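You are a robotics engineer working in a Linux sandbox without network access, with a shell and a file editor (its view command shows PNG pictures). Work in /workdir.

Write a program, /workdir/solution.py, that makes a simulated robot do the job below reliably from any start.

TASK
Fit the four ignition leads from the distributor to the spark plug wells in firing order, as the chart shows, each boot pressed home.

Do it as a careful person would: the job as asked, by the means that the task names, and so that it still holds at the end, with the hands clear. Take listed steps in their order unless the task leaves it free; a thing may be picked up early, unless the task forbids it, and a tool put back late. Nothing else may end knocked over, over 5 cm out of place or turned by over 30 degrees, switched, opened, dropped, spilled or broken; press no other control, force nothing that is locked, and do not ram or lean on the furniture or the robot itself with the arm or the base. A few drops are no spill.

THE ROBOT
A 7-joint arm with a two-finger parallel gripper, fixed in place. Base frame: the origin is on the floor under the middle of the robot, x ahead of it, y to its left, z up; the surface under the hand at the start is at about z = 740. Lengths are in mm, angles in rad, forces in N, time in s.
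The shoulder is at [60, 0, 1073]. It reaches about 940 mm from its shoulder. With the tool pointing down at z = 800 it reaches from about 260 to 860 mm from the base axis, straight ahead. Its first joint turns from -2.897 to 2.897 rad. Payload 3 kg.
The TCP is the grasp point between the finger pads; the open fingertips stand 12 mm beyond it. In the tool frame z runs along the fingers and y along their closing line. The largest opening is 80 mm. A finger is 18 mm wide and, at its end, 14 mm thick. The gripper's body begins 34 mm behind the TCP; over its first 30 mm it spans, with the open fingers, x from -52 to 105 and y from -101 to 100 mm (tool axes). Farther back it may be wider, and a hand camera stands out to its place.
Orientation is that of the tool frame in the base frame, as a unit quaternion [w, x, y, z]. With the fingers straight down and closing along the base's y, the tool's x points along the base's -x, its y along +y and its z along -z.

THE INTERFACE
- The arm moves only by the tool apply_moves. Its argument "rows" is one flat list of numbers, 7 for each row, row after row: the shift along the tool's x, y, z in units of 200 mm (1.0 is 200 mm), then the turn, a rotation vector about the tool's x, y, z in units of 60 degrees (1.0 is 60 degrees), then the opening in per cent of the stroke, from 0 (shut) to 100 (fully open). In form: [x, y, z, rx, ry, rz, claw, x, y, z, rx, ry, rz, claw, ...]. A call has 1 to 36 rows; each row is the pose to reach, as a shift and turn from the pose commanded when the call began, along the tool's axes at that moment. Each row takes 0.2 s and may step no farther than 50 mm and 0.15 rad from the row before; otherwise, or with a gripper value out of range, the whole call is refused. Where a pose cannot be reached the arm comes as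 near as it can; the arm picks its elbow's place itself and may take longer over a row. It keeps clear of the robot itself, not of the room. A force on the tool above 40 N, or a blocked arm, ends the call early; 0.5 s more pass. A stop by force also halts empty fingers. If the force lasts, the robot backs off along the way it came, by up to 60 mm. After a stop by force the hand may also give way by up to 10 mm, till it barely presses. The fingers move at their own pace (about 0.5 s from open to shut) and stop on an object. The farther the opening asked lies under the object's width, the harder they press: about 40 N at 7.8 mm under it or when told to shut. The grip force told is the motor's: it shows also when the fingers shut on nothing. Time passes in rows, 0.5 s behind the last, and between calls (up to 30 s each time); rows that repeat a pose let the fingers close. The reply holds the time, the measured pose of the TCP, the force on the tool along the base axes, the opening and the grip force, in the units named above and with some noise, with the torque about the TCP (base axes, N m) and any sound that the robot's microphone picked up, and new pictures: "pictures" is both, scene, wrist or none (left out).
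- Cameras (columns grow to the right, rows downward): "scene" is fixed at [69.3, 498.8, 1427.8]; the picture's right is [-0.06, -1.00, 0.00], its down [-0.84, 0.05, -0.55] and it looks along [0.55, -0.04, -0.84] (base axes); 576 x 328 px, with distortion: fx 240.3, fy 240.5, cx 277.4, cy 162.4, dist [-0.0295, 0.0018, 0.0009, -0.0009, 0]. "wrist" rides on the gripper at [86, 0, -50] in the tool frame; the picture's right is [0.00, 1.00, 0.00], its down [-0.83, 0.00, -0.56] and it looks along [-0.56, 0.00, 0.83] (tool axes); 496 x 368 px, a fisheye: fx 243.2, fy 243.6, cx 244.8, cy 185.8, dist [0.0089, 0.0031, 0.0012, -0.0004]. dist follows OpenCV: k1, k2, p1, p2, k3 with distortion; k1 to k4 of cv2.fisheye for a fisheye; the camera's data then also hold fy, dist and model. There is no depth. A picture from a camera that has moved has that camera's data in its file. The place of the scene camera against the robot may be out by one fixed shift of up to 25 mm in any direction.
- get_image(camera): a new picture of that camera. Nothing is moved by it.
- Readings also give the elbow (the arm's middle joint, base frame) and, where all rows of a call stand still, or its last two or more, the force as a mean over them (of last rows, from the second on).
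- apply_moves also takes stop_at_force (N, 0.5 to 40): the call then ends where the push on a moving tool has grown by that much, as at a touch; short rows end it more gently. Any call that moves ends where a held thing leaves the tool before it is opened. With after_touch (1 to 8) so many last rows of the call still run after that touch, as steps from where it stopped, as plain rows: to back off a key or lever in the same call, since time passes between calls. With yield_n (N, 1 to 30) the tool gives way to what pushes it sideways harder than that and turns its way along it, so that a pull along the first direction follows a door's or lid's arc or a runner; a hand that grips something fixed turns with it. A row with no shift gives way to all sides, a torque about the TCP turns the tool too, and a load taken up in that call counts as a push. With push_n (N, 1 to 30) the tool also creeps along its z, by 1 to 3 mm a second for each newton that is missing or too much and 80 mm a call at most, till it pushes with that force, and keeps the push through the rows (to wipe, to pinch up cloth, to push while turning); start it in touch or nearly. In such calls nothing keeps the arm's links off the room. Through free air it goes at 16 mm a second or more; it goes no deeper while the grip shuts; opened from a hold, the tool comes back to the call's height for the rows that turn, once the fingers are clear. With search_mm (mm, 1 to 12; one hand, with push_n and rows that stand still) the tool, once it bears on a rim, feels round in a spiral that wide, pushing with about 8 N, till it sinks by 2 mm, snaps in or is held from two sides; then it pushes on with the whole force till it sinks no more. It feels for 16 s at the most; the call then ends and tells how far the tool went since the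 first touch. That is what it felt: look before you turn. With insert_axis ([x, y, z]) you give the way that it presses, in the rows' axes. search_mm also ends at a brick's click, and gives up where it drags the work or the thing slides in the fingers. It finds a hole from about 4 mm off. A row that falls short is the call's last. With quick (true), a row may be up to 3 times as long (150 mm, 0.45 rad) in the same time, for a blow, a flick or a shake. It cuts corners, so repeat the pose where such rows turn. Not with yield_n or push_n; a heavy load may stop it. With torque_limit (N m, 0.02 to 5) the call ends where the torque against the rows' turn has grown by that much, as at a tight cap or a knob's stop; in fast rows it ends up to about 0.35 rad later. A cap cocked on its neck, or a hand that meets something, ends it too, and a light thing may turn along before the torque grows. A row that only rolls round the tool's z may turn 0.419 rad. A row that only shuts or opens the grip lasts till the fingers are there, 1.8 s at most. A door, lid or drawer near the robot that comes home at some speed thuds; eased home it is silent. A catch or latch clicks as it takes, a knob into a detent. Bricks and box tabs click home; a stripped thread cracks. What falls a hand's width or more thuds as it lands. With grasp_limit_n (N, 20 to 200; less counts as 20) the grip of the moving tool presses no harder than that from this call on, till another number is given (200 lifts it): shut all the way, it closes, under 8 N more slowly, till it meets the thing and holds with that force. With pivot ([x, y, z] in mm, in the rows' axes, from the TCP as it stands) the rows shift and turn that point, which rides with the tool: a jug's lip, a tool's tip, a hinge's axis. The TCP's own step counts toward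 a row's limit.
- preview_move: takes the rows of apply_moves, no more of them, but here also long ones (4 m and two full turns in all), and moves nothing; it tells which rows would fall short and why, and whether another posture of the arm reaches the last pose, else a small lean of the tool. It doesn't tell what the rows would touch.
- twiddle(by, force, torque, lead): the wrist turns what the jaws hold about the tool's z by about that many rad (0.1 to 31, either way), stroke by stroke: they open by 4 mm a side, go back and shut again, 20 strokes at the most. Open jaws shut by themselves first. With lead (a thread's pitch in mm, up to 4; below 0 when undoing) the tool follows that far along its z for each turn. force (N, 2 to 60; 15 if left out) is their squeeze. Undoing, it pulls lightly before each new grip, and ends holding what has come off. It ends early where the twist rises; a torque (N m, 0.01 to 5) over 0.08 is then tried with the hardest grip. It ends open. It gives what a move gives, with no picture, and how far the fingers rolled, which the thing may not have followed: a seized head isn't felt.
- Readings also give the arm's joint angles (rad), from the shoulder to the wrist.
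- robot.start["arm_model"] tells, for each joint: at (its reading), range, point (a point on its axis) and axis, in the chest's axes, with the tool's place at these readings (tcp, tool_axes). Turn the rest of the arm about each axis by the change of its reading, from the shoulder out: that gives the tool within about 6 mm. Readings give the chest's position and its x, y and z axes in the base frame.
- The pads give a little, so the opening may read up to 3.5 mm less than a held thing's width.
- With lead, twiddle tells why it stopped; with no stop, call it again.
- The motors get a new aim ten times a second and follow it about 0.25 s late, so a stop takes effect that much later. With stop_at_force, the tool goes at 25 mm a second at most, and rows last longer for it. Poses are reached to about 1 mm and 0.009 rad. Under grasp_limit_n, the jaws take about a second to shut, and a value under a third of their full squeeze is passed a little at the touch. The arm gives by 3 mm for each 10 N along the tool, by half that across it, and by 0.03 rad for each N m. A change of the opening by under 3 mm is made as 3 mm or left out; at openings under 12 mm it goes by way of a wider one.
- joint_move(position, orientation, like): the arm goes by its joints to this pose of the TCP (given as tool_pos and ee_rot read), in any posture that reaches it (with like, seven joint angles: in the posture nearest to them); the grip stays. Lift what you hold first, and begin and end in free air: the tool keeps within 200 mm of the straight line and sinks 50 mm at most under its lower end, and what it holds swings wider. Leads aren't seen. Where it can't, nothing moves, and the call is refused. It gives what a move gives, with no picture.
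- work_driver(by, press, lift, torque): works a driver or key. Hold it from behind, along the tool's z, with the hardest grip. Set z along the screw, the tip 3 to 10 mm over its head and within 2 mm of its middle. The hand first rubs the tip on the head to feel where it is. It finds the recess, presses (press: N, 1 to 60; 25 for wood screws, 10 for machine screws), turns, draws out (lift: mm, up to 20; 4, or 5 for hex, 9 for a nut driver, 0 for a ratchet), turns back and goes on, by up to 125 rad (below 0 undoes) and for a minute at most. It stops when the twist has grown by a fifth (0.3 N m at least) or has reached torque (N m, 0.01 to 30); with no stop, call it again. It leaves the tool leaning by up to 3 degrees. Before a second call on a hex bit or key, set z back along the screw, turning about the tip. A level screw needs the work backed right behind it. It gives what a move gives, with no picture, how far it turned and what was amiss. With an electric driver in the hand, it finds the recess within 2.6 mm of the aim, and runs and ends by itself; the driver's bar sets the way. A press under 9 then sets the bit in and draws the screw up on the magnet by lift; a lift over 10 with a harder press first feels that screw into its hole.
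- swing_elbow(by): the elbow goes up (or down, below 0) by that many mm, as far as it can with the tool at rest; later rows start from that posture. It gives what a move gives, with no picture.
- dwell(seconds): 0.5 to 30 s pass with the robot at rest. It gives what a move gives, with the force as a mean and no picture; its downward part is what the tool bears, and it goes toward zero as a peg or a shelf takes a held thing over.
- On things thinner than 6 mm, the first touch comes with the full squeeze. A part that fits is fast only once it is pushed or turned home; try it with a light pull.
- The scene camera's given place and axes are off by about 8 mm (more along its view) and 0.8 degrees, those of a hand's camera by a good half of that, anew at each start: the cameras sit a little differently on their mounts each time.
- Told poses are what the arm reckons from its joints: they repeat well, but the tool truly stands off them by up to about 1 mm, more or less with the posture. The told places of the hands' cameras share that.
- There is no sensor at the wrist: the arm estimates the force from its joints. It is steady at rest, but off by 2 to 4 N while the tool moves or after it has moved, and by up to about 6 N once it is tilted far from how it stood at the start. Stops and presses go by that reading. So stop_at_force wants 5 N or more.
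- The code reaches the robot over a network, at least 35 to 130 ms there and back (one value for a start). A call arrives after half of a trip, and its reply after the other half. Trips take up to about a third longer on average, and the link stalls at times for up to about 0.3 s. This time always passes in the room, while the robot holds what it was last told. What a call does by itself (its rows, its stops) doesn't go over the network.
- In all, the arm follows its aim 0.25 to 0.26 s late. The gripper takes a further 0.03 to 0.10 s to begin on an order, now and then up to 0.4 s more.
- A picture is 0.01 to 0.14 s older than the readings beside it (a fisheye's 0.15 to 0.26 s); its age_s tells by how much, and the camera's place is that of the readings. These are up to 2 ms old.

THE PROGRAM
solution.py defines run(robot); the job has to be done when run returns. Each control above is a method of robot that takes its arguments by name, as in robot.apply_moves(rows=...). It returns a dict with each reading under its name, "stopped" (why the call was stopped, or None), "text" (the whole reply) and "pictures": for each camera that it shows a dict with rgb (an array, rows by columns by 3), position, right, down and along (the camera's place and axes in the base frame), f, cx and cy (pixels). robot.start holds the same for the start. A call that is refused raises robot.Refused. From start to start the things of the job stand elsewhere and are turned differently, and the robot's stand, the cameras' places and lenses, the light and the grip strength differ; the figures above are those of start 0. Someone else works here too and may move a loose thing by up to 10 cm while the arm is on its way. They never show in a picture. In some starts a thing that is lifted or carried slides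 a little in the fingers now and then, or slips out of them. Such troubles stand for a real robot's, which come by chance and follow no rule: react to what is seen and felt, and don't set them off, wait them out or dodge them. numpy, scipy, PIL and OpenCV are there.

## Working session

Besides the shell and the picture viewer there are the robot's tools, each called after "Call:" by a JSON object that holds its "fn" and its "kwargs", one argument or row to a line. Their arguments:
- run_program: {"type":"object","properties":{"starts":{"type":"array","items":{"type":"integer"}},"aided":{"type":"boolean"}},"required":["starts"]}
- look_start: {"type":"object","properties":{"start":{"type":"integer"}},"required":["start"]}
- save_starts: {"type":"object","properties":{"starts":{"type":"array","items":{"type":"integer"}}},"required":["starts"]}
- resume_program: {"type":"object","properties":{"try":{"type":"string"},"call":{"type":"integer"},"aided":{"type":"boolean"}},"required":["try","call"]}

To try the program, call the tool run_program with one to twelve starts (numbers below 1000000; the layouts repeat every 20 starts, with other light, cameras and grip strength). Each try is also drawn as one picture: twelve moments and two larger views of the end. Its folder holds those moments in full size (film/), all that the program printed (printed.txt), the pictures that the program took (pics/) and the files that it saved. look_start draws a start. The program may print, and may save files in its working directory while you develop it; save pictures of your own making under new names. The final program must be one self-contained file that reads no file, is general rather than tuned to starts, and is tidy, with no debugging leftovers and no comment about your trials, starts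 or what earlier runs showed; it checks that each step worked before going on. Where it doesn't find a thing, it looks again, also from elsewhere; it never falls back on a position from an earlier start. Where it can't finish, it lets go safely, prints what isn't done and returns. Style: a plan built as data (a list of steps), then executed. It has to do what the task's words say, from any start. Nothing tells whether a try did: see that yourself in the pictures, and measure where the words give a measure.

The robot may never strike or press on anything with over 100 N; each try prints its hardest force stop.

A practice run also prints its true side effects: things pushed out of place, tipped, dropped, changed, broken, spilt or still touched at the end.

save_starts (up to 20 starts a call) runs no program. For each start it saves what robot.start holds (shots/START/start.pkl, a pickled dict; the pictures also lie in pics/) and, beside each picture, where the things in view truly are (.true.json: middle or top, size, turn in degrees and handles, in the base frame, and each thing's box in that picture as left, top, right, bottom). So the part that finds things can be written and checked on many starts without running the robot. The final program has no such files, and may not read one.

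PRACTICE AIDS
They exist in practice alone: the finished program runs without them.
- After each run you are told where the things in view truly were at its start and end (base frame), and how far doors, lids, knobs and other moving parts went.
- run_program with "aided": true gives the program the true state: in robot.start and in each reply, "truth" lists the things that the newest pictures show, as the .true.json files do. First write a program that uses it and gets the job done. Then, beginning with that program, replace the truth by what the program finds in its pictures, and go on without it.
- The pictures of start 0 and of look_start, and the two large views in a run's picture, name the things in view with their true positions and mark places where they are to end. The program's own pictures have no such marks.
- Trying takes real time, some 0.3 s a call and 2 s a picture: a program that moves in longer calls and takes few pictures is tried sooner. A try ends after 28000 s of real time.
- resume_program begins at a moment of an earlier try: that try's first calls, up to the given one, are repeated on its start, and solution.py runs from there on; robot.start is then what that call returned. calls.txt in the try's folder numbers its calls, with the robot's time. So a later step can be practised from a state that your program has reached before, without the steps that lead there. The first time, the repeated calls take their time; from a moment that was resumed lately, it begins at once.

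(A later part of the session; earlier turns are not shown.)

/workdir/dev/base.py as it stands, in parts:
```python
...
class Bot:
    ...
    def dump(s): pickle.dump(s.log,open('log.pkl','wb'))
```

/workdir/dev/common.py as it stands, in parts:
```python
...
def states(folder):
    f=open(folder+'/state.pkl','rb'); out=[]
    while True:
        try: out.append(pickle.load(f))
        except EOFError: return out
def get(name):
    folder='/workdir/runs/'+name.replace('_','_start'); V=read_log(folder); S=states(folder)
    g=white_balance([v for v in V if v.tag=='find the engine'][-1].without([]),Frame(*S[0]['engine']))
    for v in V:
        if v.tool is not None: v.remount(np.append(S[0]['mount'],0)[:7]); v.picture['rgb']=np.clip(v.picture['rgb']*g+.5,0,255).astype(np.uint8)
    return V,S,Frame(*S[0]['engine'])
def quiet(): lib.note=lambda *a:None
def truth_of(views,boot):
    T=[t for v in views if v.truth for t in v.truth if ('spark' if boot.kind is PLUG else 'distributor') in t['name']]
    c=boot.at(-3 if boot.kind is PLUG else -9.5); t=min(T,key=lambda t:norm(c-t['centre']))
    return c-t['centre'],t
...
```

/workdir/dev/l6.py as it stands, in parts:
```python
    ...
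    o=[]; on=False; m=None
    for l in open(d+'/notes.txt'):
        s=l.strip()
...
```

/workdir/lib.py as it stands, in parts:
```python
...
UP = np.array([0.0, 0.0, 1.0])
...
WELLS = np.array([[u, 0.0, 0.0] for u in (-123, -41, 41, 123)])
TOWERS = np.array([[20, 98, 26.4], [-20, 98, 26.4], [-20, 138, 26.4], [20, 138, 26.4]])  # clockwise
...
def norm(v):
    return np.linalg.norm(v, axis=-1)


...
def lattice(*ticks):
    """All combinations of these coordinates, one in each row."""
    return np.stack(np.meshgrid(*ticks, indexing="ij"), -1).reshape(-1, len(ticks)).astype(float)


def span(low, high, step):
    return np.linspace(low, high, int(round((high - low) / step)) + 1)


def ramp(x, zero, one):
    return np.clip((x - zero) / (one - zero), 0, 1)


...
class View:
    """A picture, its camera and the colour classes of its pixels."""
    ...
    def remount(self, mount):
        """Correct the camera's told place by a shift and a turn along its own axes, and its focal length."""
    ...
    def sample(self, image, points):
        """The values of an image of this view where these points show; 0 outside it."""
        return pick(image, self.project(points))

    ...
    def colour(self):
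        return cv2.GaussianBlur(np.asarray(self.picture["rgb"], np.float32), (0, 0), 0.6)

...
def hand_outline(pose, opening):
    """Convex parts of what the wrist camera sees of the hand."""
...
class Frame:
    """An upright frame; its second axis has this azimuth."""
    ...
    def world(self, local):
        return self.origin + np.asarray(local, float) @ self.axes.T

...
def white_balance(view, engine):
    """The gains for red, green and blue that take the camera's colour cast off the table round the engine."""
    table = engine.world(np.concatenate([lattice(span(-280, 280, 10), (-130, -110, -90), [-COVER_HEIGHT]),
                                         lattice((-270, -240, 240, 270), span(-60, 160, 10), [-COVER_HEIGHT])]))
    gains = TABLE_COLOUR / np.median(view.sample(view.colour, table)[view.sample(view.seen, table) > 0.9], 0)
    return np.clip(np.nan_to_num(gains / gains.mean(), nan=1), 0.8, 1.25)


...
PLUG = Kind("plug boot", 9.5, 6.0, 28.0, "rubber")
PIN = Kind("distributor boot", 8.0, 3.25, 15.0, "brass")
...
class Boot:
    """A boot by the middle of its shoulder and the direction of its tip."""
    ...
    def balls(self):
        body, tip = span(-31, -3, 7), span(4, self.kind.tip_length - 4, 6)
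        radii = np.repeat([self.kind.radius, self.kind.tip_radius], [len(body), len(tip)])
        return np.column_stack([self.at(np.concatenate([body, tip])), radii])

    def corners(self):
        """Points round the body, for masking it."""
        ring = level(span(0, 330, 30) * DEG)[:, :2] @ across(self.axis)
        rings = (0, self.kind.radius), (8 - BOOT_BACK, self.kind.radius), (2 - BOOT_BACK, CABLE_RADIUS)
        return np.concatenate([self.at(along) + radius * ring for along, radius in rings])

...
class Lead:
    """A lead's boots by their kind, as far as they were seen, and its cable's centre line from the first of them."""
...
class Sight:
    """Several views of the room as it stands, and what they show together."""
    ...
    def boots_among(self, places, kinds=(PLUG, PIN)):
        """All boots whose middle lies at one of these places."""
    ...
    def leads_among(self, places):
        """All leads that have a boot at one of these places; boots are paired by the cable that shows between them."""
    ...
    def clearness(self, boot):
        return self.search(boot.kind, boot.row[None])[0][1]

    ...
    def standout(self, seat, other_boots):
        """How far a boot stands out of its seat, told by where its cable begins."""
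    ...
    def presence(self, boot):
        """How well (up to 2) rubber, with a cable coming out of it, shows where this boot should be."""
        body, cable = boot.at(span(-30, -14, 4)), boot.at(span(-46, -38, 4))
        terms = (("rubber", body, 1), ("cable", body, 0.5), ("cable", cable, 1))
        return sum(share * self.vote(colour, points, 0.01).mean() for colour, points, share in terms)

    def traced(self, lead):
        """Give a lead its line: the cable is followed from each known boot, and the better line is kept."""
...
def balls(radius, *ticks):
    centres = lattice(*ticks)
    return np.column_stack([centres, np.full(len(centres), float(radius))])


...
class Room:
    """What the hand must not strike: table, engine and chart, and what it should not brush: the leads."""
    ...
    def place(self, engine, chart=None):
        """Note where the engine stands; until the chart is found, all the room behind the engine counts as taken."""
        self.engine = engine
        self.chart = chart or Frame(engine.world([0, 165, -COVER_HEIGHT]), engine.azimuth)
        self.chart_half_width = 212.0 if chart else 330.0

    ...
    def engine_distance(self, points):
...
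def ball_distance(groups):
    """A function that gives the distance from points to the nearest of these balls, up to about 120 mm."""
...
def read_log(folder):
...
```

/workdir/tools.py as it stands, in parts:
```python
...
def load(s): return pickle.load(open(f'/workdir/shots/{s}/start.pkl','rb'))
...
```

View /workdir/tmp/v.png

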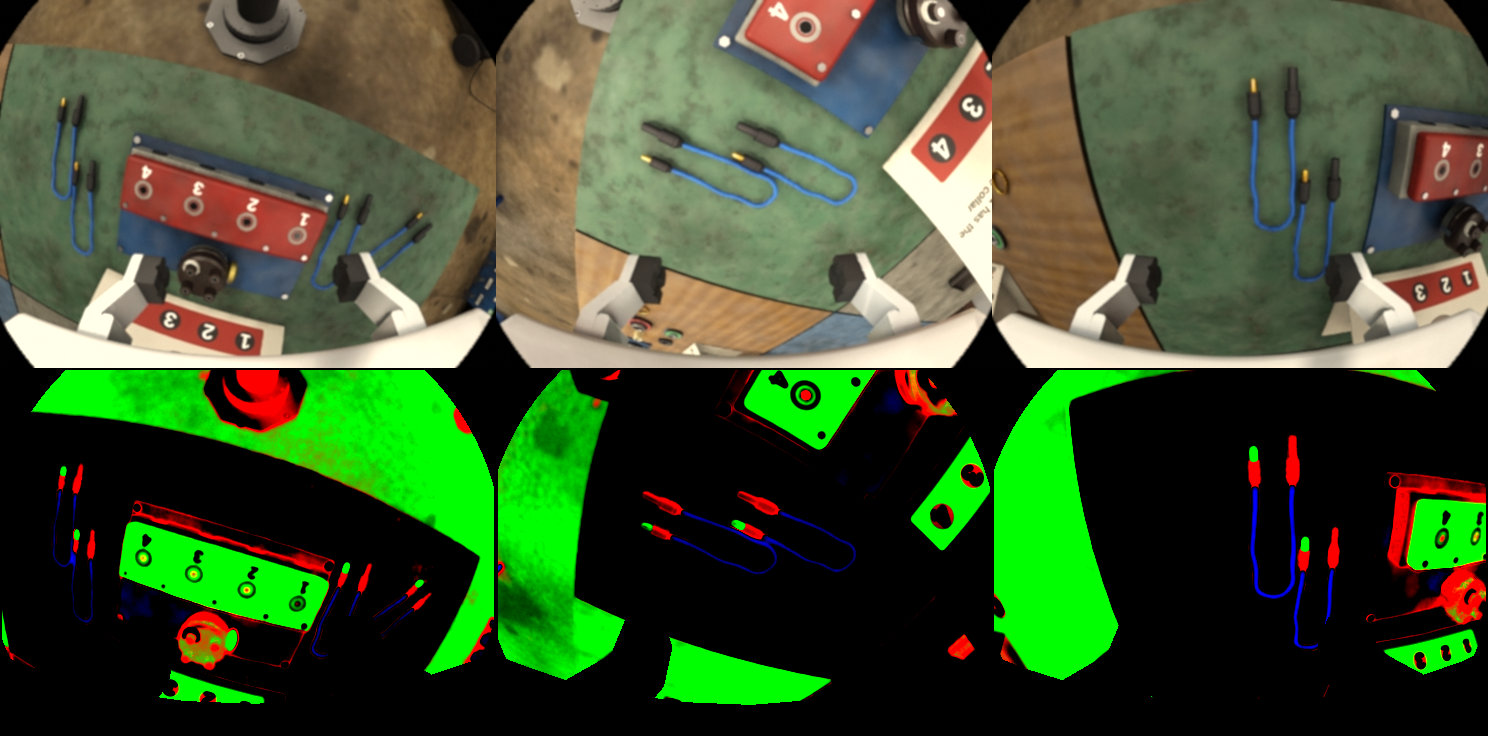

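```bash
cd /workdir/dev; cat > t44.py <<'E'
from common import *
import os
def first(folder,n=16):
    f=open(folder+'/pics.pkl','rb'); out=[]
    for i in range(n):
        try: d=pickle.load(f)
        except EOFError: return out
        d['picture']['rgb']=cv2.imdecode(d['picture']['rgb'],1)
        v=View(d['picture'],d['pose'],hand_outline(d['pose'],d['width'])).remount(np.append(d['mount'],0)[:7]) if d['camera']=='wrist' else View(d['picture'])
        v.tag=d['tag']; v.truth=d.get('truth'); out.append(v)
    return out
if __name__=='__main__':
  seen=set(); D={}
  for folder in sorted(glob.glob('/workdir/runs/*'),reverse=True):
    s=folder.split('start')[1]
    if s in seen or not os.path.exists(folder+'/pics.pkl') or not os.path.exists(folder+'/state.pkl'): continue
    S=states(folder)[0]
    if S['tag']!='loose' or not 12<S['n']<25: continue
    V=first(folder,S['n'])
    if V[0].tag!='find the engine': continue
    seen.add(s); E=Frame(*S['engine'])
    v=[v for v in V if v.tag=='find the engine'][-1]
    g=white_balance(v,E)
    hand=np.median(v.colour[345:360,100:400].reshape(-1,3),0)
    v.remount(np.append(S['mount'],0)[:7])
    plate=np.median(v.sample(v.colour,E.world(lattice((-165,-145,-125,-105,105,125,145,165),(110,130,150),[-61]))),0)
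    cover=np.median(v.sample(v.colour,E.world(lattice((-97,-67,-15,15,67,97),(-30,-10,18),[0]))),0)
    def bl(c): c=c*g+6; return (c[...,2]-c[...,:2].max(-1))/c.sum(-1)
    P=np.concatenate([l for _,l in S['leads']])
    B=cv2.dilate(bl(v.colour).astype(np.float32),np.ones((3,3)))
    ok=v.sample(v.seen,P)>0.9
    cab=np.median(v.sample(B,P)[ok])
    grey=v.picture['rgb'].astype(np.float32).mean(-1); gm=np.hypot(cv2.Sobel(grey,-1,1,0),cv2.Sobel(grey,-1,0,1))
    g2=cv2.GaussianBlur(grey,(0,0),1.5); gm2=np.hypot(cv2.Sobel(g2,-1,1,0),cv2.Sobel(g2,-1,0,1))
    r=np.percentile(gm,99.7)/np.percentile(gm2,99.7)
    print(folder[-12:],'gain',g.round(2),'hand',(hand/hand.mean()).round(2),int(hand.mean()),'plate',round(float(bl(plate)),3),'cover',(cover*g/(cover*g).sum()).round(2),'cable %.3f'%cab,'sharp %.2f'%r)
    D[folder]=1
  pickle.dump(list(D),open('/workdir/tmp/firsts.pkl','wb'))
E
python t44.py
```

```text
035_start151 gain [1.07 1.02 0.92] hand [1.03 1.01 0.96] 186 plate 0.082 cover [0.57 0.24 0.19] cable 0.138 sharp 1.57
030_start150 gain [1.01 1.   0.99] hand [1.11 1.01 0.88] 165 plate 0.087 cover [0.58 0.23 0.19] cable 0.164 sharp 1.93
030_start148 gain [1.09 1.   0.9 ] hand [0.99 0.99 1.02] 215 plate 0.096 cover [0.58 0.23 0.19] cable 0.166 sharp 1.84
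030_start147 gain [1. 1. 1.] hand [1.11 1.01 0.89] 185 plate 0.097 cover [0.57 0.23 0.2 ] cable 0.163 sharp 1.85
030_start145 gain [1.06 1.   0.94] hand [1.05 1.01 0.94] 110 plate 0.102 cover [0.6  0.22 0.18] cable 0.181 sharp 2.19
030_start144 gain [1.03 0.99 0.97] hand [1.06 1.02 0.93] 169 plate 0.093 cover [0.59 0.23 0.19] cable 0.171 sharp 1.81
030_start142 gain [1.   0.99 1.01] hand [1.06 1.02 0.92] 181 plate 0.089 cover [0.56 0.24 0.2 ] cable 0.160 sharp 2.24
030_start141 gain [1.01 0.98 1.01] hand [1.08 1.03 0.89] 152 plate 0.098 cover [0.59 0.22 0.19] cable 0.183 sharp 2.26
030_start140 gain [1.06 0.98 0.96] hand [1.01 1.02 0.97] 200 plate 0.098 cover [0.59 0.22 0.19] cable 0.166 sharp 1.59
029_start139 gain [1.02 1.02 0.96] hand [1.16 0.98 0.87] 115 plate 0.077 cover [0.57 0.24 0.19] cable 0.170 sharp 1.95
029_start137 gain [1.03 0.99 0.98] hand [1.06 1.02 0.92] 149 plate 0.089 cover [0.58 0.23 0.19] cable 0.174 sharp 2.20
029_start135 gain [1.02 0.98 0.99] hand [1.08 1.02 0.9 ] 147 plate 0.099 cover [0.58 0.23 0.19] cable 0.183 sharp 1.85
029_start134 gain [1.06 0.99 0.95] hand [1.11 1.   0.89] 127 plate 0.081 cover [0.58 0.23 0.19] cable 0.168 sharp 2.19
029_start132 gain [1.03 1.01 0.97] hand [1.13 0.99 0.88] 136 plate 0.098 cover [0.57 0.23 0.19] cable 0.170 sharp 2.25
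029_start131 gain [1. 1. 1.] hand [1.06 1.   0.94] 206 plate 0.102 cover [0.58 0.23 0.19] cable 0.172 sharp 2.04
029_start129 gain [1.06 0.99 0.95] hand [1.03 1.01 0.96] 165 plate 0.093 cover [0.59 0.22 0.18] cable 0.179 sharp 2.00
029_start123 gain [1.07 1.   0.94] hand [1.02 1.   0.98] 153 plate 0.097 cover [0.58 0.23 0.19] cable 0.177 sharp 2.26
029_start120 gain [1.01 0.98 1.01] hand [1.12 1.02 0.86] 102 plate 0.095 cover [0.59 0.22 0.19] cable 0.182 sharp 1.75
028_start119 gain [1.   1.01 1.  ] hand [1.18 0.99 0.83] 126 plate 0.085 cover [0.58 0.23 0.19] cable 0.177 sharp 2.10
028_start118 gain [1.02 0.98 0.99] hand [1.16 1.   0.84] 99 plate 0.105 cover [0.59 0.23 0.19] cable 0.184 sharp 2.05
028_start117 gain [1.04 1.01 0.95] hand [1.08 0.99 0.93] 123 plate 0.096 cover [0.58 0.23 0.19] cable 0.185 sharp 2.20
028_start115 gain [1.01 0.98 1.01] hand [1.05 1.01 0.94] 241 plate 0.107 cover [0.58 0.23 0.19] cable 0.171 sharp 1.94
028_start114 gain [1.03 1.   0.97] hand [1.13 1.   0.87] 98 plate 0.095 cover [0.58 0.23 0.19] cable 0.175 sharp 2.01
028_start112 gain [1.07 0.99 0.94] hand [1.1 1.  0.9] 120 plate 0.084 cover [0.58 0.23 0.2 ] cable 0.170 sharp 2.11
028_start109 gain [0.99 0.98 1.04] hand [1.07 1.02 0.92] 143 plate 0.102 cover [0.59 0.22 0.18] cable 0.187 sharp 2.09
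028_start104 gain [1.04 1.   0.96] hand [1.06 1.02 0.92] 173 plate 0.09 cover [0.57 0.23 0.19] cable 0.164 sharp 2.02
028_start103 gain [0.95 1.   1.04] hand [1.21 0.98 0.81] 146 plate 0.079 cover [0.56 0.24 0.2 ] cable 0.162 sharp 2.05
028_start101 gain [0.95 0.97 1.08] hand [1.15 1.03 0.83] 129 plate 0.104 cover [0.58 0.23 0.19] cable 0.192 sharp 1.90
028_start100 gain [1.01 1.   0.98] hand [1.07 1.   0.93] 177 plate 0.094 cover [0.57 0.23 0.2 ] cable 0.174 sharp 1.79
s/027_start2 gain [1.   0.99 1.  ] hand [1.11 1.01 0.88] 108 plate 0.102 cover [0.59 0.22 0.19] cable 0.177 sharp 2.02
/027_start10 gain [1.03 0.99 0.98] hand [1.09 1.02 0.88] 151 plate 0.087 cover [0.59 0.23 0.19] cable 0.150 sharp 2.20
/024_start78 gain [1.03 1.   0.97] hand [1.16 0.98 0.86] 94 plate 0.094 cover [0.59 0.23 0.19] cable 0.177 sharp 2.06
/024_start77 gain [1.05 0.98 0.97] hand [1.11 1.01 0.88] 100 plate 0.098 cover [0.59 0.22 0.19] cable 0.186 sharp 1.89
/024_start76 gain [1.02 0.98 1.  ] hand [1.11 1.01 0.88] 99 plate 0.094 cover [0.59 0.23 0.19] cable 0.187 sharp 2.10
/024_start73 gain [1.01 0.98 1.01] hand [1.02 1.1  0.87] 87 plate 0.105 cover [0.57 0.23 0.2 ] cable 0.169 sharp 1.99
/024_start70 gain [1.07 0.99 0.94] hand [1.06 1.02 0.92] 148 plate 0.089 cover [0.59 0.23 0.18] cable 0.146 sharp 1.86
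/024_start69 gain [1.02 1.   0.98] hand [1.05 1.   0.94] 151 plate 0.107 cover [0.6  0.22 0.18] cable 0.179 sharp 1.77
/024_start68 gain [0.96 0.99 1.05] hand [1.11 1.03 0.86] 163 plate 0.099 cover [0.57 0.23 0.2 ] cable 0.167 sharp 1.77
/024_start66 gain [1.03 0.98 0.99] hand [1.12 1.01 0.86] 81 plate 0.099 cover [0.61 0.21 0.18] cable 0.186 sharp 1.96
/024_start64 gain [0.96 0.98 1.05] hand [1.13 1.02 0.85] 142 plate 0.085 cover [0.59 0.23 0.19] cable 0.176 sharp 1.94
/024_start62 gain [1.08 1.   0.92] hand [1.04 1.01 0.95] 138 plate 0.102 cover [0.6  0.22 0.18] cable 0.176 sharp 2.00
/024_start60 gain [1.04 0.97 0.99] hand [1.03 1.03 0.94] 199 plate 0.09 cover [0.57 0.23 0.2 ] cable 0.177 sharp 2.14
/020_start59 gain [1.03 0.98 0.99] hand [1.12 1.02 0.87] 110 plate 0.098 cover [0.58 0.23 0.19] cable 0.185 sharp 2.31
/020_start55 gain [1.02 0.99 0.98] hand [1.06 1.01 0.93] 189 plate 0.08 cover [0.57 0.23 0.19] cable 0.164 sharp 1.98
/020_start54 gain [1.04 0.98 0.98] hand [1.08 1.02 0.89] 138 plate 0.098 cover [0.59 0.22 0.19] cable 0.172 sharp 1.80
/020_start52 gain [0.97 1.   1.03] hand [1.1  0.99 0.91] 171 plate 0.09 cover [0.58 0.23 0.19] cable 0.169 sharp 1.99
/020_start51 gain [0.97 1.01 1.02] hand [1.21 0.97 0.82] 149 plate 0.085 cover [0.57 0.23 0.19] cable 0.158 sharp 2.33
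/020_start48 gain [1.04 1.   0.97] hand [1.08 1.01 0.9 ] 157 plate 0.097 cover [0.58 0.23 0.19] cable 0.178 sharp 2.14
/020_start45 gain [0.92 1.02 1.06] hand [1.16 0.98 0.86] 165 plate 0.084 cover [0.57 0.23 0.19] cable 0.152 sharp 1.73
/020_start44 gain [0.97 1.01 1.02] hand [1.13 1.   0.87] 166 plate 0.098 cover [0.58 0.23 0.19] cable 0.171 sharp 2.01
/020_start43 gain [1.04 1.   0.96] hand [1.03 1.01 0.95] 134 plate 0.092 cover [0.59 0.23 0.19] cable 0.176 sharp 2.10
/020_start41 gain [1.06 1.   0.94] hand [1.04 1.01 0.94] 162 plate 0.09 cover [0.57 0.23 0.2 ] cable 0.176 sharp 2.12
/019_start38 gain [0.97 0.98 1.05] hand [1.1  1.02 0.88] 157 plate 0.098 cover [0.59 0.23 0.19] cable 0.177 sharp 1.99
/019_start34 gain [1.   0.99 1.02] hand [1.06 1.01 0.93] 221 plate 0.092 cover [0.58 0.23 0.19] cable 0.171 sharp 2.02
/019_start27 gain [1.07 0.97 0.96] hand [1.04 1.02 0.95] 126 plate 0.106 cover [0.6  0.21 0.19] cable 0.178 sharp 1.85
/019_start26 gain [1.06 0.99 0.94] hand [1.11 0.98 0.9 ] 99 plate 0.084 cover [0.58 0.23 0.19] cable 0.175 sharp 2.47
/019_start20 gain [1.12 0.98 0.9 ] hand [1.01 1.02 0.97] 152 plate 0.091 cover [0.58 0.23 0.19] cable 0.171 sharp 2.01
s/018_start9 gain [1.03 1.01 0.96] hand [1.05 1.   0.96] 133 plate 0.101 cover [0.59 0.22 0.18] cable 0.179 sharp 1.90
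s/018_start7 gain [1.06 0.97 0.97] hand [1.06 1.03 0.92] 117 plate 0.108 cover [0.59 0.22 0.19] cable 0.188 sharp 2.02
s/018_start5 gain [1.01 0.99 1.  ] hand [1.13 0.99 0.87] 110 plate 0.1 cover [0.58 0.23 0.19] cable 0.177 sharp 2.15
s/018_start4 gain [1.05 0.99 0.97] hand [1.07 1.02 0.91] 193 plate 0.091 cover [0.58 0.23 0.19] cable 0.178 sharp 2.13
s/018_start3 gain [1.02 0.99 0.99] hand [1.02 1.01 0.97] 196 plate 0.09 cover [0.58 0.23 0.19] cable 0.177 sharp 2.28
/018_start12 gain [1.02 0.99 0.98] hand [1.08 1.02 0.9 ] 181 plate 0.098 cover [0.58 0.23 0.19] cable 0.184 sharp 2.13
/018_start11 gain [1.01 1.01 0.98] hand [1.18 0.97 0.85] 109 plate 0.098 cover [0.58 0.23 0.19] cable 0.170 sharp 2.45
s/018_start1 gain [1.   0.97 1.03] hand [1.08 1.02 0.89] 159 plate 0.101 cover [0.59 0.22 0.19] cable 0.186 sharp 1.92
/017_start15 gain [1.04 0.98 0.99] hand [1.06 1.02 0.92] 124 plate 0.108 cover [0.6  0.22 0.18] cable 0.199 sharp 2.27
s/016_start8 gain [1.07 0.98 0.95] hand [1.04 1.03 0.93] 188 plate 0.094 cover [0.58 0.23 0.19] cable 0.174 sharp 2.19
s/014_start0 gain [1.03 1.   0.97] hand [1.06 1.01 0.93] 128 plate 0.103 cover [0.58 0.23 0.19] cable 0.178 sharp 1.89
```

```bash
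cd /workdir/dev; cat > t45.py <<'E'
from t44 import *
quiet()
F=pickle.load(open('/workdir/tmp/firsts.pkl','rb'))
def load(folder):
    S=states(folder)[0]; V=first(folder,S['n']); E=Frame(*S['engine'])
    v=[v for v in V if v.tag=='find the engine'][-1]
    g=white_balance(v,E)
    return S,[w for w in V if w.tag==V[-1].tag],E,g
def cls(fn):
    class W(View):
        cable=cached_property(fn)
    return W
def c0(s):
    r,g,b=s.shares; return ramp(b-np.maximum(r,g),0.09,0.19)*s.seen
def mk(k,lo,hi,sig=2):
    def c(s):
        r,g,b=s.shares; x=b-np.maximum(r,g); x=x+k*np.maximum(x-cv2.GaussianBlur(x,(0,0),sig),0)
        return ramp(x,lo,hi)*s.seen
    return c
def th(k,lo,hi,n=9):
    def c(s):
        r,g,b=s.shares; x=b-np.maximum(r,g); x=x+k*cv2.morphologyEx(x,cv2.MORPH_TOPHAT,np.ones((n,n)))
        return ramp(x,lo,hi)*s.seen
    return c
VAR={'base':c0,'us.5':mk(.5,.09,.19),'th.2':th(.2,.09,.19),'th.3':th(.3,.10,.2),'low':mk(0,.085,.16)}
if __name__=='__main__':
  for folder in F:
    if folder.split('start')[1] not in ('151','70','10','45','51','142','141','15','66'): continue
    S,V,E,g=load(folder); print(folder[-12:])
    for name,fn in VAR.items():
        W=cls(fn)
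        views=[W(dict(v.picture,rgb=(v.picture['rgb']*g).astype(np.float32)),v.tool,v.masks).remount(np.append(S['mount'],0)[:7]) for v in V]
        sight=Sight(views,E); sc=[]; su=[]
        for B,line in S['leads']:
            boots={k:Boot(k,*B[k.name]) for k in (PLUG,PIN) if k.name in B}
            sc+=[sight.clearness(b) for b in boots.values()]
            su.append(sight.traced(Lead(boots)).support)
        print('  %-6s'%name,np.sort(sc).round(2),np.sort(su).round(2))
E
python t45.py
```

```text
035_start151
  base   [0.61 0.64 0.67 0.69 0.71 0.72 0.75 0.76] [0.09 0.22 0.23 0.29]
  us.5   [0.69 0.71 0.73 0.75 0.77 0.79 0.79 0.83] [0.26 0.36 0.45 0.49]
  th.2   [0.74 0.75 0.76 0.78 0.8  0.8  0.82 0.85] [0.33 0.51 0.54 0.56]
  th.3   [0.76 0.77 0.77 0.79 0.8  0.81 0.84 0.85] [0.38 0.44 0.51 0.6 ]
  low    [0.68 0.72 0.73 0.76 0.78 0.81 0.81 0.83] [0.2  0.41 0.43 0.46]
030_start142
  base   [0.76 0.8  0.8  0.81 0.83 0.83 0.86 0.88] [0.08 0.3  0.44 0.46]
  us.5   [0.77 0.81 0.84 0.85 0.86 0.88 0.89 0.89] [0.29 0.43 0.55 0.57]
  th.2   [0.77 0.81 0.85 0.85 0.86 0.89 0.89 0.89] [0.29 0.43 0.58 0.59]
  th.3   [0.78 0.81 0.85 0.85 0.86 0.89 0.89 0.89] [0.31 0.44 0.58 0.6 ]
  low    [0.77 0.81 0.84 0.84 0.85 0.87 0.89 0.89] [0.22 0.4  0.52 0.6 ]
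030_start141
  base   [0.77 0.83 0.83 0.83 0.88 0.89 0.89 0.9 ] [0.23 0.24 0.37 0.52]
  us.5   [0.81 0.84 0.84 0.86 0.88 0.89 0.9  0.92] [0.25 0.35 0.49 0.55]
  th.2   [0.81 0.84 0.85 0.86 0.88 0.89 0.9  0.92] [0.26 0.49 0.49 0.51]
  th.3   [0.82 0.84 0.85 0.86 0.88 0.89 0.9  0.93] [0.26 0.48 0.51 0.51]
  low    [0.81 0.83 0.84 0.84 0.88 0.89 0.9  0.92] [0.24 0.41 0.5  0.55]
/027_start10
  base   [0.63 0.68 0.78 0.8  0.82 0.83 0.85 0.86] [0.06 0.39 0.47 0.49]
  us.5   [0.67 0.72 0.81 0.84 0.86 0.86 0.88 0.89] [0.37 0.6  0.6  0.66]
  th.2   [0.68 0.72 0.83 0.85 0.86 0.86 0.88 0.91] [0.4  0.63 0.66 0.7 ]
  th.3   [0.68 0.72 0.83 0.85 0.86 0.87 0.88 0.92] [0.43 0.65 0.68 0.72]
  low    [0.67 0.71 0.81 0.84 0.86 0.86 0.88 0.9 ] [0.33 0.58 0.59 0.64]
/024_start70
  base   [0.67 0.75 0.77 0.78 0.8  0.81 0.82 0.85] [0.2  0.23 0.37 0.49]
  us.5   [0.72 0.81 0.82 0.85 0.86 0.87 0.88 0.88] [0.29 0.51 0.57 0.64]
  th.2   [0.72 0.81 0.85 0.86 0.87 0.87 0.88 0.89] [0.53 0.55 0.58 0.68]
  th.3   [0.73 0.81 0.85 0.87 0.87 0.87 0.88 0.89] [0.45 0.55 0.6  0.6 ]
  low    [0.72 0.81 0.82 0.85 0.85 0.86 0.88 0.89] [0.26 0.4  0.55 0.63]
/024_start66
  base   [0.74 0.76 0.82 0.84 0.89 0.9  0.9  0.9 ] [0.44 0.48 0.55 0.6 ]
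  us.5   [0.74 0.78 0.83 0.85 0.89 0.9  0.9  0.92] [0.35 0.54 0.58 0.66]
  th.2   [0.77 0.77 0.83 0.85 0.89 0.9  0.91 0.92] [0.51 0.55 0.62 0.66]
  th.3   [0.77 0.77 0.83 0.86 0.89 0.9  0.91 0.92] [0.52 0.56 0.64 0.68]
  low    [0.74 0.76 0.85 0.88 0.89 0.9  0.9  0.91] [0.33 0.51 0.59 0.62]
/020_start51
  base   [0.83 0.85 0.85 0.86 0.87 0.87 0.88 0.88] [0.22 0.41 0.47 0.48]
  us.5   [0.87 0.87 0.89 0.89 0.9  0.9  0.9  0.91] [0.32 0.54 0.55 0.59]
  th.2   [0.87 0.88 0.89 0.89 0.9  0.9  0.91 0.91] [0.36 0.49 0.59 0.63]
  th.3   [0.87 0.88 0.89 0.9  0.9  0.9  0.91 0.92] [0.38 0.58 0.59 0.61]
  low    [0.87 0.87 0.88 0.89 0.89 0.89 0.9  0.91] [0.29 0.53 0.56 0.57]
/020_start45
  base   [0.8  0.82 0.83 0.85 0.86 0.86 0.86 0.88] [0.18 0.19 0.51 0.55]
  us.5   [0.84 0.85 0.85 0.86 0.87 0.88 0.88 0.89] [0.38 0.49 0.52 0.6 ]
  th.2   [0.84 0.85 0.86 0.86 0.87 0.88 0.88 0.89] [0.41 0.55 0.58 0.63]
  th.3   [0.84 0.85 0.86 0.86 0.87 0.88 0.88 0.89] [0.4  0.57 0.6  0.63]
  low    [0.84 0.85 0.85 0.86 0.87 0.87 0.88 0.89] [0.29 0.46 0.5  0.55]
/017_start15
  base   [0.85 0.87 0.87 0.87 0.88 0.89 0.91 0.92] [0.28 0.43 0.51 0.58]
  us.5   [0.87 0.87 0.88 0.9  0.9  0.9  0.9  0.93] [0.41 0.49 0.57 0.65]
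  th.2   [0.87 0.87 0.88 0.9  0.9  0.9  0.9  0.93] [0.37 0.58 0.6  0.68]
  th.3   [0.87 0.87 0.88 0.9  0.9  0.9  0.9  0.93] [0.55 0.59 0.6  0.71]
  low    [0.87 0.87 0.88 0.9  0.9  0.9  0.9  0.93] [0.38 0.55 0.58 0.66]
```

```bash
cd /workdir/dev; for f in t34 t35 t36 t40 t41 t42 so; do echo "== $f"; head -30 $f.py | cut -c1-220; done 2>/dev/null | head -150; ls /workdir/runs/*/pics.pkl | wc -l
```

```text
== t34
from sim import *
import sim
old=lib.Planner.workable
def w(self,moves):
    before=[m.cost for m in moves]; r=old(self,moves)
    if moves and moves[0].landing is not None and 'fourth' in lib.TAG[0] and len(moves)<=12:
        for m,c in zip(moves,before):
            pl,ax=stacked([m.poses]); q=m.joints[None]; es=[]
            for k in range(pl.shape[1]):
                q,e=self.kinematics.solve(pl[:,k],ax[:,k],q,3); es.append(self.kinematics.ease(q,e)[0])
            print(round(c),round(m.cost) if np.isfinite(m.cost) else 'inf',describe(self,m.path[0]),describe(self,m.path[-1]),''.join(str(int(np.clip(e*20,0,9))) for e in es))
    return r
lib.Planner.workable=w
print(play(int(sys.argv[1]),'x')[-150:])
== t35
from sim import *
lib.note=lambda *a:None
def one(n):
    s=Sim(n); job=lib.Job(s); job.scout.find_engine(); job.scout.read_wiring(); P=job.planner; room=job.room; out=[]
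    for number in range(4):
        res=[]
        for held in holds_at(PLUG,[40,45])[1::2]+holds_at(PLUG,[-70])[1:]:
            L=P.landings(number,[held],-1)[:12]; r=[]
            for variant in range(5):
                moves=[]
                for seating,spot in L:
                    end,axes=seating.pose; over=spot-axes@hang_of(held,-1)-axes@held.tip; before=over+45*axes@hand_side(held.axis)
                    descent=[(p,axes) for p in(at_height(before,room.table+HIGH),before+150*UP,over+90*UP,over+12*UP)]
                    lane=P.in_lane((before,axes))
                    first=[[lane],[(lane[0],axes)],[(at_height(lane[0],room.table+HIGH),lane[1])],[(descent[0][0]+40*UP,lane[1])],[]][variant]
                    moves.append(Move(held,P.through(*first,*descent,seating.hover)+[seating.pose],seating.cost))
                W=P.workable(moves); r.append(min(round(W[0].cost-L[0][0].cost),99) if W else 99)
            res.append(','.join(map(str,r)) if max(r)>6 else '.')
        out.append(' '.join(res))
        room.fitted[number]=Lead({k:room.seats[number,k] for k in(PLUG,PIN)},arch(room.seats[number,PLUG],room.seats[number,PIN]))
    return f"{n} r{norm((room.sockets-P.kinematics.shoulder)[:,:2]).min():.0f} "+' | '.join(out)
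from multiprocessing import Pool
known()
with Pool(2) as p:
    for r in p.imap(one,range(20)): print(r,flush=True)
== t36
from common import *
K=Kinematics(tools.load(3)); print(K.mast)
for z in (1115,1160,1205,1250):
    o=[]
    for r in (400,440,480,520,560):
        b=span(-70,100,10)*DEG; pl=np.column_stack([(K.shoulder+r*level(b))[:,:2],np.full(len(b),z)]); ax=lean(b,0)
        q,e=K.postures(pl[:,None],ax[:,None],STANCES[:1]); o.append(f'{r}: q2 {q[0,1]:.2f} ease {e.min():.2f}')
    print(z,' | '.join(o))
== t40
import sys; sys.path.insert(0,'/workdir'); sys.path.insert(0,'/workdir/dev')
from rp import *
import tools
lib.note=lambda *a:None
ims=[]
for name,n in (('024_67',47),('020_57',159),('019_29',40),('019_31',71)):
    S=[s for s in states(name) if s['n']==n][0]; job=job_of(name,S); room=job.room
    V=read_log('/workdir/runs/'+name.replace('_','_start'))[:n]; views=[]
    for v in V[::-1]:
        if v.tool is None or v.tag!=V[-1].tag or len(views)>=12: break
        views.append(v)
    sight=Sight(views,room.engine)
    for num,lead in room.fitted.items():
        if room.is_home(num,PIN): continue
        line=sight.trace(lead.boots[PLUG])
        print(name,len(views),(sight.vote('ridge',line)[-14:]).round(1),'\n',(sight.vote('ridge',lead.line)[-14:]).round(1), room.engine.local(line[-1]).round())
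        T=[t for v in views for t in v.truth or [] if 'distrib' in t['name']]; t=min(T,key=lambda t:norm(line[-1]-t['centre'])); print('  true',room.engine.local(np.array(t['centre'])).round(),t['tilt'])
        for v in (views[0],views[1],views[-2]):
            im=np.clip(np.asarray(v.picture['rgb']),0,255).astype(np.uint8).copy()
            for L,c in ((lead.line,(255,0,255)),(line,(255,255,0))):
                for p in v.project(L): cv2.circle(im,tuple(np.round(p).astype(int).tolist()),1,c,-1)
            ims.append(im)
tools.save('v.png',tools.tile(ims,3))
== t41
import sys; sys.path.insert(0,'/workdir/dev')
from rp import *
import time
for name,n in (('024_67',47),('024_67',159),('024_67',382),('020_57',159),('020_57',310),('020_57',361),('020_57',418),('020_48',76),('020_49',75),('020_43',115)):
    S=[s for s in states(name) if s['n']==n and s['tag']=='watch'][0]; job=job_of(name,S); room=job.room
    for k,lead in room.fitted.items():
        if room.is_home(k,PIN): continue
        t=time.time(); M=job.planner.rightings(lead,lead.boots[PLUG],room.seats[k,PLUG])
        print(name,n,k,'end',room.engine.local(lead.line[-1]).round(),room.engine.local(lead.line[-7]).round(),len(M),round(time.time()-t))
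        for m in M[:1]: note_plan(job,m)
== t42
import sys; sys.path.insert(0,'/workdir/dev')
from rp import *
import tools
V=read_log('/workdir/runs/024_start77'); S=states('024_77'); E=Frame(*S[0]['engine'])
g=white_balance(V[2],E); print(g)
def bal(v): return View(dict(v.picture,rgb=(v.picture['rgb']*g).astype(np.float32)),v.tool,v.masks).remount(v.mount)
ims=[]
for a in (49,):
    views=[bal(v) for v in V[a:a+5]]; sight=Sight(views,E)
    B=sight.boots_among(E.world(lattice(span(190,330,5),span(-140,20,5),[-60])))
    plug=min((b for b in B if b.kind is PLUG),key=lambda b:E.local(b.shoulder)[1]); pin=min((b for b in B if b.kind is PIN),key=lambda b:E.local(b.shoulder)[1])
    L=sight.trace(plug,pin); L2=sight.trace(pin,plug)
    print(E.local(L)[::3].round().astype(int).tolist()); print(sight.vote('ridge',L).round(1)); print(sight.support(Lead({PLUG:plug,PIN:pin},L)),sight.support(Lead({PIN:pin,PLUG:plug},L2)))
    for v in views:
        print(sight.trust(v,L).round(1)[::4])
        im=np.clip(np.asarray(v.picture['rgb']),0,255).astype(np.uint8).copy(); c=v.project(L.mean(0)); s=3
        im=cv2.warpAffine(im,np.array([[s,0,248-s*c[0]],[0,s,184-s*c[1]]]),(496,368),flags=cv2.INTER_CUBIC)
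        for l,col in ((L,(255,0,255)),(L2,(255,255,0))):
            for p in v.project(l): cv2.circle(im,tuple(np.round((p-c)*s+[248,184]).astype(int).tolist()),2,col,-1)
        ims.append(im)
tools.save('v.png',tools.tile(ims,3))
== so
"""so.py file: per order, the troubles in offline runs"""
import sys,re
for l in open(sys.argv[1]):
    w=l.split()
    if len(w)==1: print('\nORDER',w[0]); continue
    o=[]
    for seg in l.split('|')[1:]:
        F=[int(x) for x in re.findall(r'F(\d+)@',seg)]
        if '!' in seg or 'snag' in seg or max(F+[0])>13: o.append(seg[:2]+(f'F{max(F)}' if F else '')+('s' if 'snag' in seg else '')+('!'+seg.split('!')[1][:9].replace(' ','') if '!' in seg else ''))
    if o or w[1]!='OK': print(w[0],w[1],' '.join(o),end='; ')
100
```

```bash
cd /workdir/dev; cat rp.py; cat > t46.py <<'E'
"""perception regression of a changed colour class"""
from t45 import *
import os
from multiprocessing import Pool
USE=sys.argv[1].split(',')
def err(views,b):
    try: return norm(truth_of(views,b)[0])
    except ValueError: return 99
def one(folder):
    V=read_log(folder); SS=states(folder); E=Frame(*SS[0]['engine'])
    g=white_balance([v for v in V if v.tag=='find the engine'][-1],E)
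    room=Room(); room.place(E); seats=E.world(np.concatenate([WELLS,TOWERS])); out=[]; prev=0
    lines=open(folder+'/notes.txt').read().split('\n')
    for S in SS:
        n=S['n']; leads=[{k:Boot(k,*B[k.name]) for k in (PLUG,PIN) if k.name in B} for B,_ in S['leads']]
        home=lambda b:norm(seats-b.shoulder).min()<4
        fitted=[l for l in leads if any(map(home,l.values()))]; seated=[b for l in fitted for b in l.values() if home(b)]
        raw=[]
        for v in V[prev:n][::-1]:
            if v.tool is None or v.tag!=V[n-1].tag or norm(v.masks[-3][0]-v.masks[-6][0])<70: break
            raw.append(v)
        raw=raw[::-1]; prev=n
        for name in USE:
            W=cls(VAR[name])
            views=[W(dict(v.picture,rgb=(v.picture['rgb']*g).astype(np.float32)),v.tool,v.masks).remount(S['mount']) for v in raw]
            if S['tag']=='loose':
                if len(views) in (7,11): views=views[2:]
                sight=Sight([W(v.picture,v.tool,v.masks+[b.corners() for b in seated]).remount(v.mount) for v in views[:5]],E)
                places=E.world(lattice(span(-680,680,5),span(-330,330,5),[-60])); places=places[room.engine_distance(places)>0]
                L=sight.leads_among(places)
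                good=sum(len(l.boots)==2 and all(err(views,b)<6 for b in l.boots.values()) for l in L)
                ghost=sum(any(err(views,b)>12 for b in l.boots.values()) for l in L)
                out.append((folder[-12:],n,name,'loose',4-len(fitted),good,ghost))
            else:
                whole=Sight(views[:6],E)
                so=[whole.standout(b,ball_distance([o.balls() for o in seated if o is not b])) for b in seated]
                out.append((folder[-12:],n,name,'stand',so,[whole.presence(b) for b in seated],[whole.presence(Boot(PLUG if i<4 else PIN,p,-UP)) for i,p in enumerate(seats) if all(norm(p-b.shoulder)>4 for b in seated)]))
                for l in fitted:
                    if PLUG in l and home(l[PLUG]) and not (PIN in l and home(l[PIN])):
                        anchor=l[PLUG]
                        sight=Sight([W(v.picture,v.tool,v.masks+[b.corners() for b in seated]).remount(v.mount) for v in views[:6]],E)
                        places=E.world(lattice(span(-300,300,6),span(-180,240,6),span(-62,82,6))); places=places[room.engine_distance(places)>4]
                        found=[whole.traced(Lead({PLUG:anchor,PIN:b})) for b in sight.boots_among(places[norm(places-anchor.tail)<130],[PIN])]
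                        out.append((folder[-12:],n,name,'free',sorted([(round(f.support+sight.clearness(f.boots[PIN])/2,2),round(f.support,2),round(sight.clearness(f.boots[PIN]),2),round(err(views,f.boots[PIN]),1)) for f in found],reverse=True)))
    return out
if __name__=='__main__':
    FF=[f for f in sorted(glob.glob('/workdir/runs/0[23]*'),reverse=True) if f.split('/')[-1][:3] in ('024','028','029','030') and os.path.exists(f+'/pics.pkl')][:int(sys.argv[2])]
    R=[]
    with Pool(2) as p:
        for r in p.imap(one,FF): R+=r; pickle.dump(R,open('/workdir/tmp/t46.pkl','wb'))
E
cat > t47.py <<'E'
import pickle,numpy as np
R=pickle.load(open('/workdir/tmp/t46.pkl','rb'))
for name in dict.fromkeys(r[2] for r in R):
    L=[r for r in R if r[2]==name and r[3]=='loose']
    print(name,'loose',len(L),'want',sum(r[4] for r in L),'good',sum(r[5] for r in L),'ghost',sum(r[6] for r in L),[(r[0][-3:],r[1],r[4:]) for r in L if r[4]!=r[5] or r[6]])
    T=[r for r in R if r[2]==name and r[3]=='stand']
    for i,t in ((4,'standout'),(5,'presence'),(6,'empty')): print('  ',t,np.percentile(np.concatenate([r[i] for r in T]),[0,1,10,50,90,99,100]).round(2))
    Fr=[r for r in R if r[2]==name and r[3]=='free']
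    ok=[r[4][0] for r in Fr if r[4] and r[4][0][3]<6]
    print('   free',len(Fr),len(ok),'support',np.percentile([o[1] for o in ok],[0,10,50]).round(2),'clear',np.percentile([o[2] for o in ok],[0,10,50]).round(2),'err',np.percentile([o[3] for o in ok],[50,90,100]).round(2))
    G=[f for r in Fr for f in r[4] if f[3]>12]
    print('   ghosts',len(G),'passing',sum(f[1]>0.12 and (f[2]>0.66 or f[1]>0.4) for f in G),[(r[0][-3:],r[1],np.array(r[4][:2]).tolist()) for r in Fr if not r[4] or r[4][0][3]>=6])
E
timeout 570 python t46.py base,th.2 12; python t47.py
```

```text
"""replay: a Job with the room as it was at the last state before picture n"""
import sys; sys.path.insert(0,'/workdir')
from lib import *
import lib
class R:
    Refused=RuntimeError
def states(name):
    f=open('/workdir/runs/'+name.replace('_','_start')+'/state.pkl','rb'); out=[]
    while True:
        try: out.append(pickle.load(f))
        except EOFError: return out
def job_of(name,S):
    r=R(); r.start=pickle.load(open(f"/workdir/shots/{int(name.split('_')[1])%20}/start.pkl",'rb'))
    job=Job(r); room=job.room
    room.place(Frame(*S['engine']),Frame(*S['chart'])); room.sockets=room.engine.world(np.concatenate([WELLS,TOWERS]))
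    for n,t in enumerate(FITTING_ORDER):
        room.seats[n,PLUG]=Boot(PLUG,room.sockets[(1,3,4,2)[t]-1],-UP); room.seats[n,PIN]=Boot(PIN,room.sockets[4+t],-UP)
    for B,line in S['leads']:
        lead=Lead({k:Boot(k,*B[k.name]) for nm in B for k in(PLUG,PIN) if k.name==nm},line); num=None
        for k,b in list(lead.boots.items()):
            for n in range(4):
                if norm(room.seats[n,k].shoulder-b.shoulder)<2.5: lead.boots[k]=room.seats[n,k]; num=n
        if num is None: room.loose.append(lead)
        else: room.fitted[num]=lead
    return job
if __name__=='__main__':
    import glob
    lib.note=lambda *a:None
    for d in sorted(x for r in sys.argv[1:] for x in glob.glob(f'/workdir/runs/{r}_start*')):
        name=d.split('/')[-1].replace('_start','_')
        for S in states(name):
            if S['tag']!='watch': continue
            job=job_of(name,S); room=job.room
            for n,lead in room.fitted.items():
                for k in (PLUG,PIN):
                    if room.is_home(n,k): continue
                    b=lead.boots.get(k)
                    if b is None: print(name,S['n'],n,k.name,'unseen'); continue
                    if b.tip[2]>room.engine.origin[2]-5 and b.axis[2]<-0.8: continue
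                    M=job.planner.transfers(lead,b,room.seats[n,k],lead.boots[other_kind(k)])
                    print(name,S['n'],n,k.name[:4],room.engine.local(b.tip).round(),(b.axis@room.engine.axes).round(1),[(round(m.cost),round(np.arctan2(m.held.axis[0],m.held.axis[2])/DEG)) for m in M[:1]],flush=True)multiprocessing.pool.RemoteTraceback: 
"""
Traceback (most recent call last):
  File "/workdir/dev/t46.py", line 31, in one
    good=sum(len(l.boots)==2 and all(err(views,b)<6 for b in l.boots.values()) for l in L)
  File "/workdir/dev/t46.py", line 31, in <genexpr>
    good=sum(len(l.boots)==2 and all(err(views,b)<6 for b in l.boots.values()) for l in L)
                                 ~~~^^^^^^^^^^^^^^^^^^^^^^^^^^^^^^^^^^^^^^^^^^
  File "/workdir/dev/t46.py", line 31, in <genexpr>
    good=sum(len(l.boots)==2 and all(err(views,b)<6 for b in l.boots.values()) for l in L)
                                     ~~~^^^^^^^^^
  File "/workdir/dev/t46.py", line 7, in err
    try: return norm(truth_of(views,b)[0])
                     ~~~~~~~~^^^^^^^^^
  File "/workdir/dev/common.py", line 18, in truth_of
    T=[t for v in views if v.truth for t in v.truth if ('spark' if boot.kind is PLUG else 'distributor') in t['name']]
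                           ^^^^^^^
AttributeError: 'W' object has no attribute 'truth'
"""

The above exception was the direct cause of the following exception:

Traceback (most recent call last):
  File "/workdir/dev/t46.py", line 50, in <module>
    for r in p.imap(one,FF): R+=r; pickle.dump(R,open('/workdir/tmp/t46.pkl','wb'))
             ~~~~~~^^^^^^^^
AttributeError: 'W' object has no attribute 'truth'
Traceback (most recent call last):
  File "/workdir/dev/t47.py", line 2, in <module>
    R=pickle.load(open('/workdir/tmp/t46.pkl','rb'))
                  ~~~~^^^^^^^^^^^^^^^^^^^^^^^^^^^^^
FileNotFoundError: [Errno 2] No such file or directory: '/workdir/tmp/t46.pkl'
```

```bash
cd /workdir/dev; sed -i 's/all(err(views,b)/all(err(raw,b)/; s/any(err(views,b)/any(err(raw,b)/; s/round(err(views,f/round(err(raw,f/' t46.py; sed -i 's/enumerate(FITTING_ORDER)/enumerate(range(4))/' rp.py x_res.py; OMP_NUM_THREADS=1 timeout 1700 python t46.py base,th.2 24; python t47.py
```

```text
Still running in the background as job /tmp/bash_jobs.1000/a08cadc49c87 (pid 3645).
```

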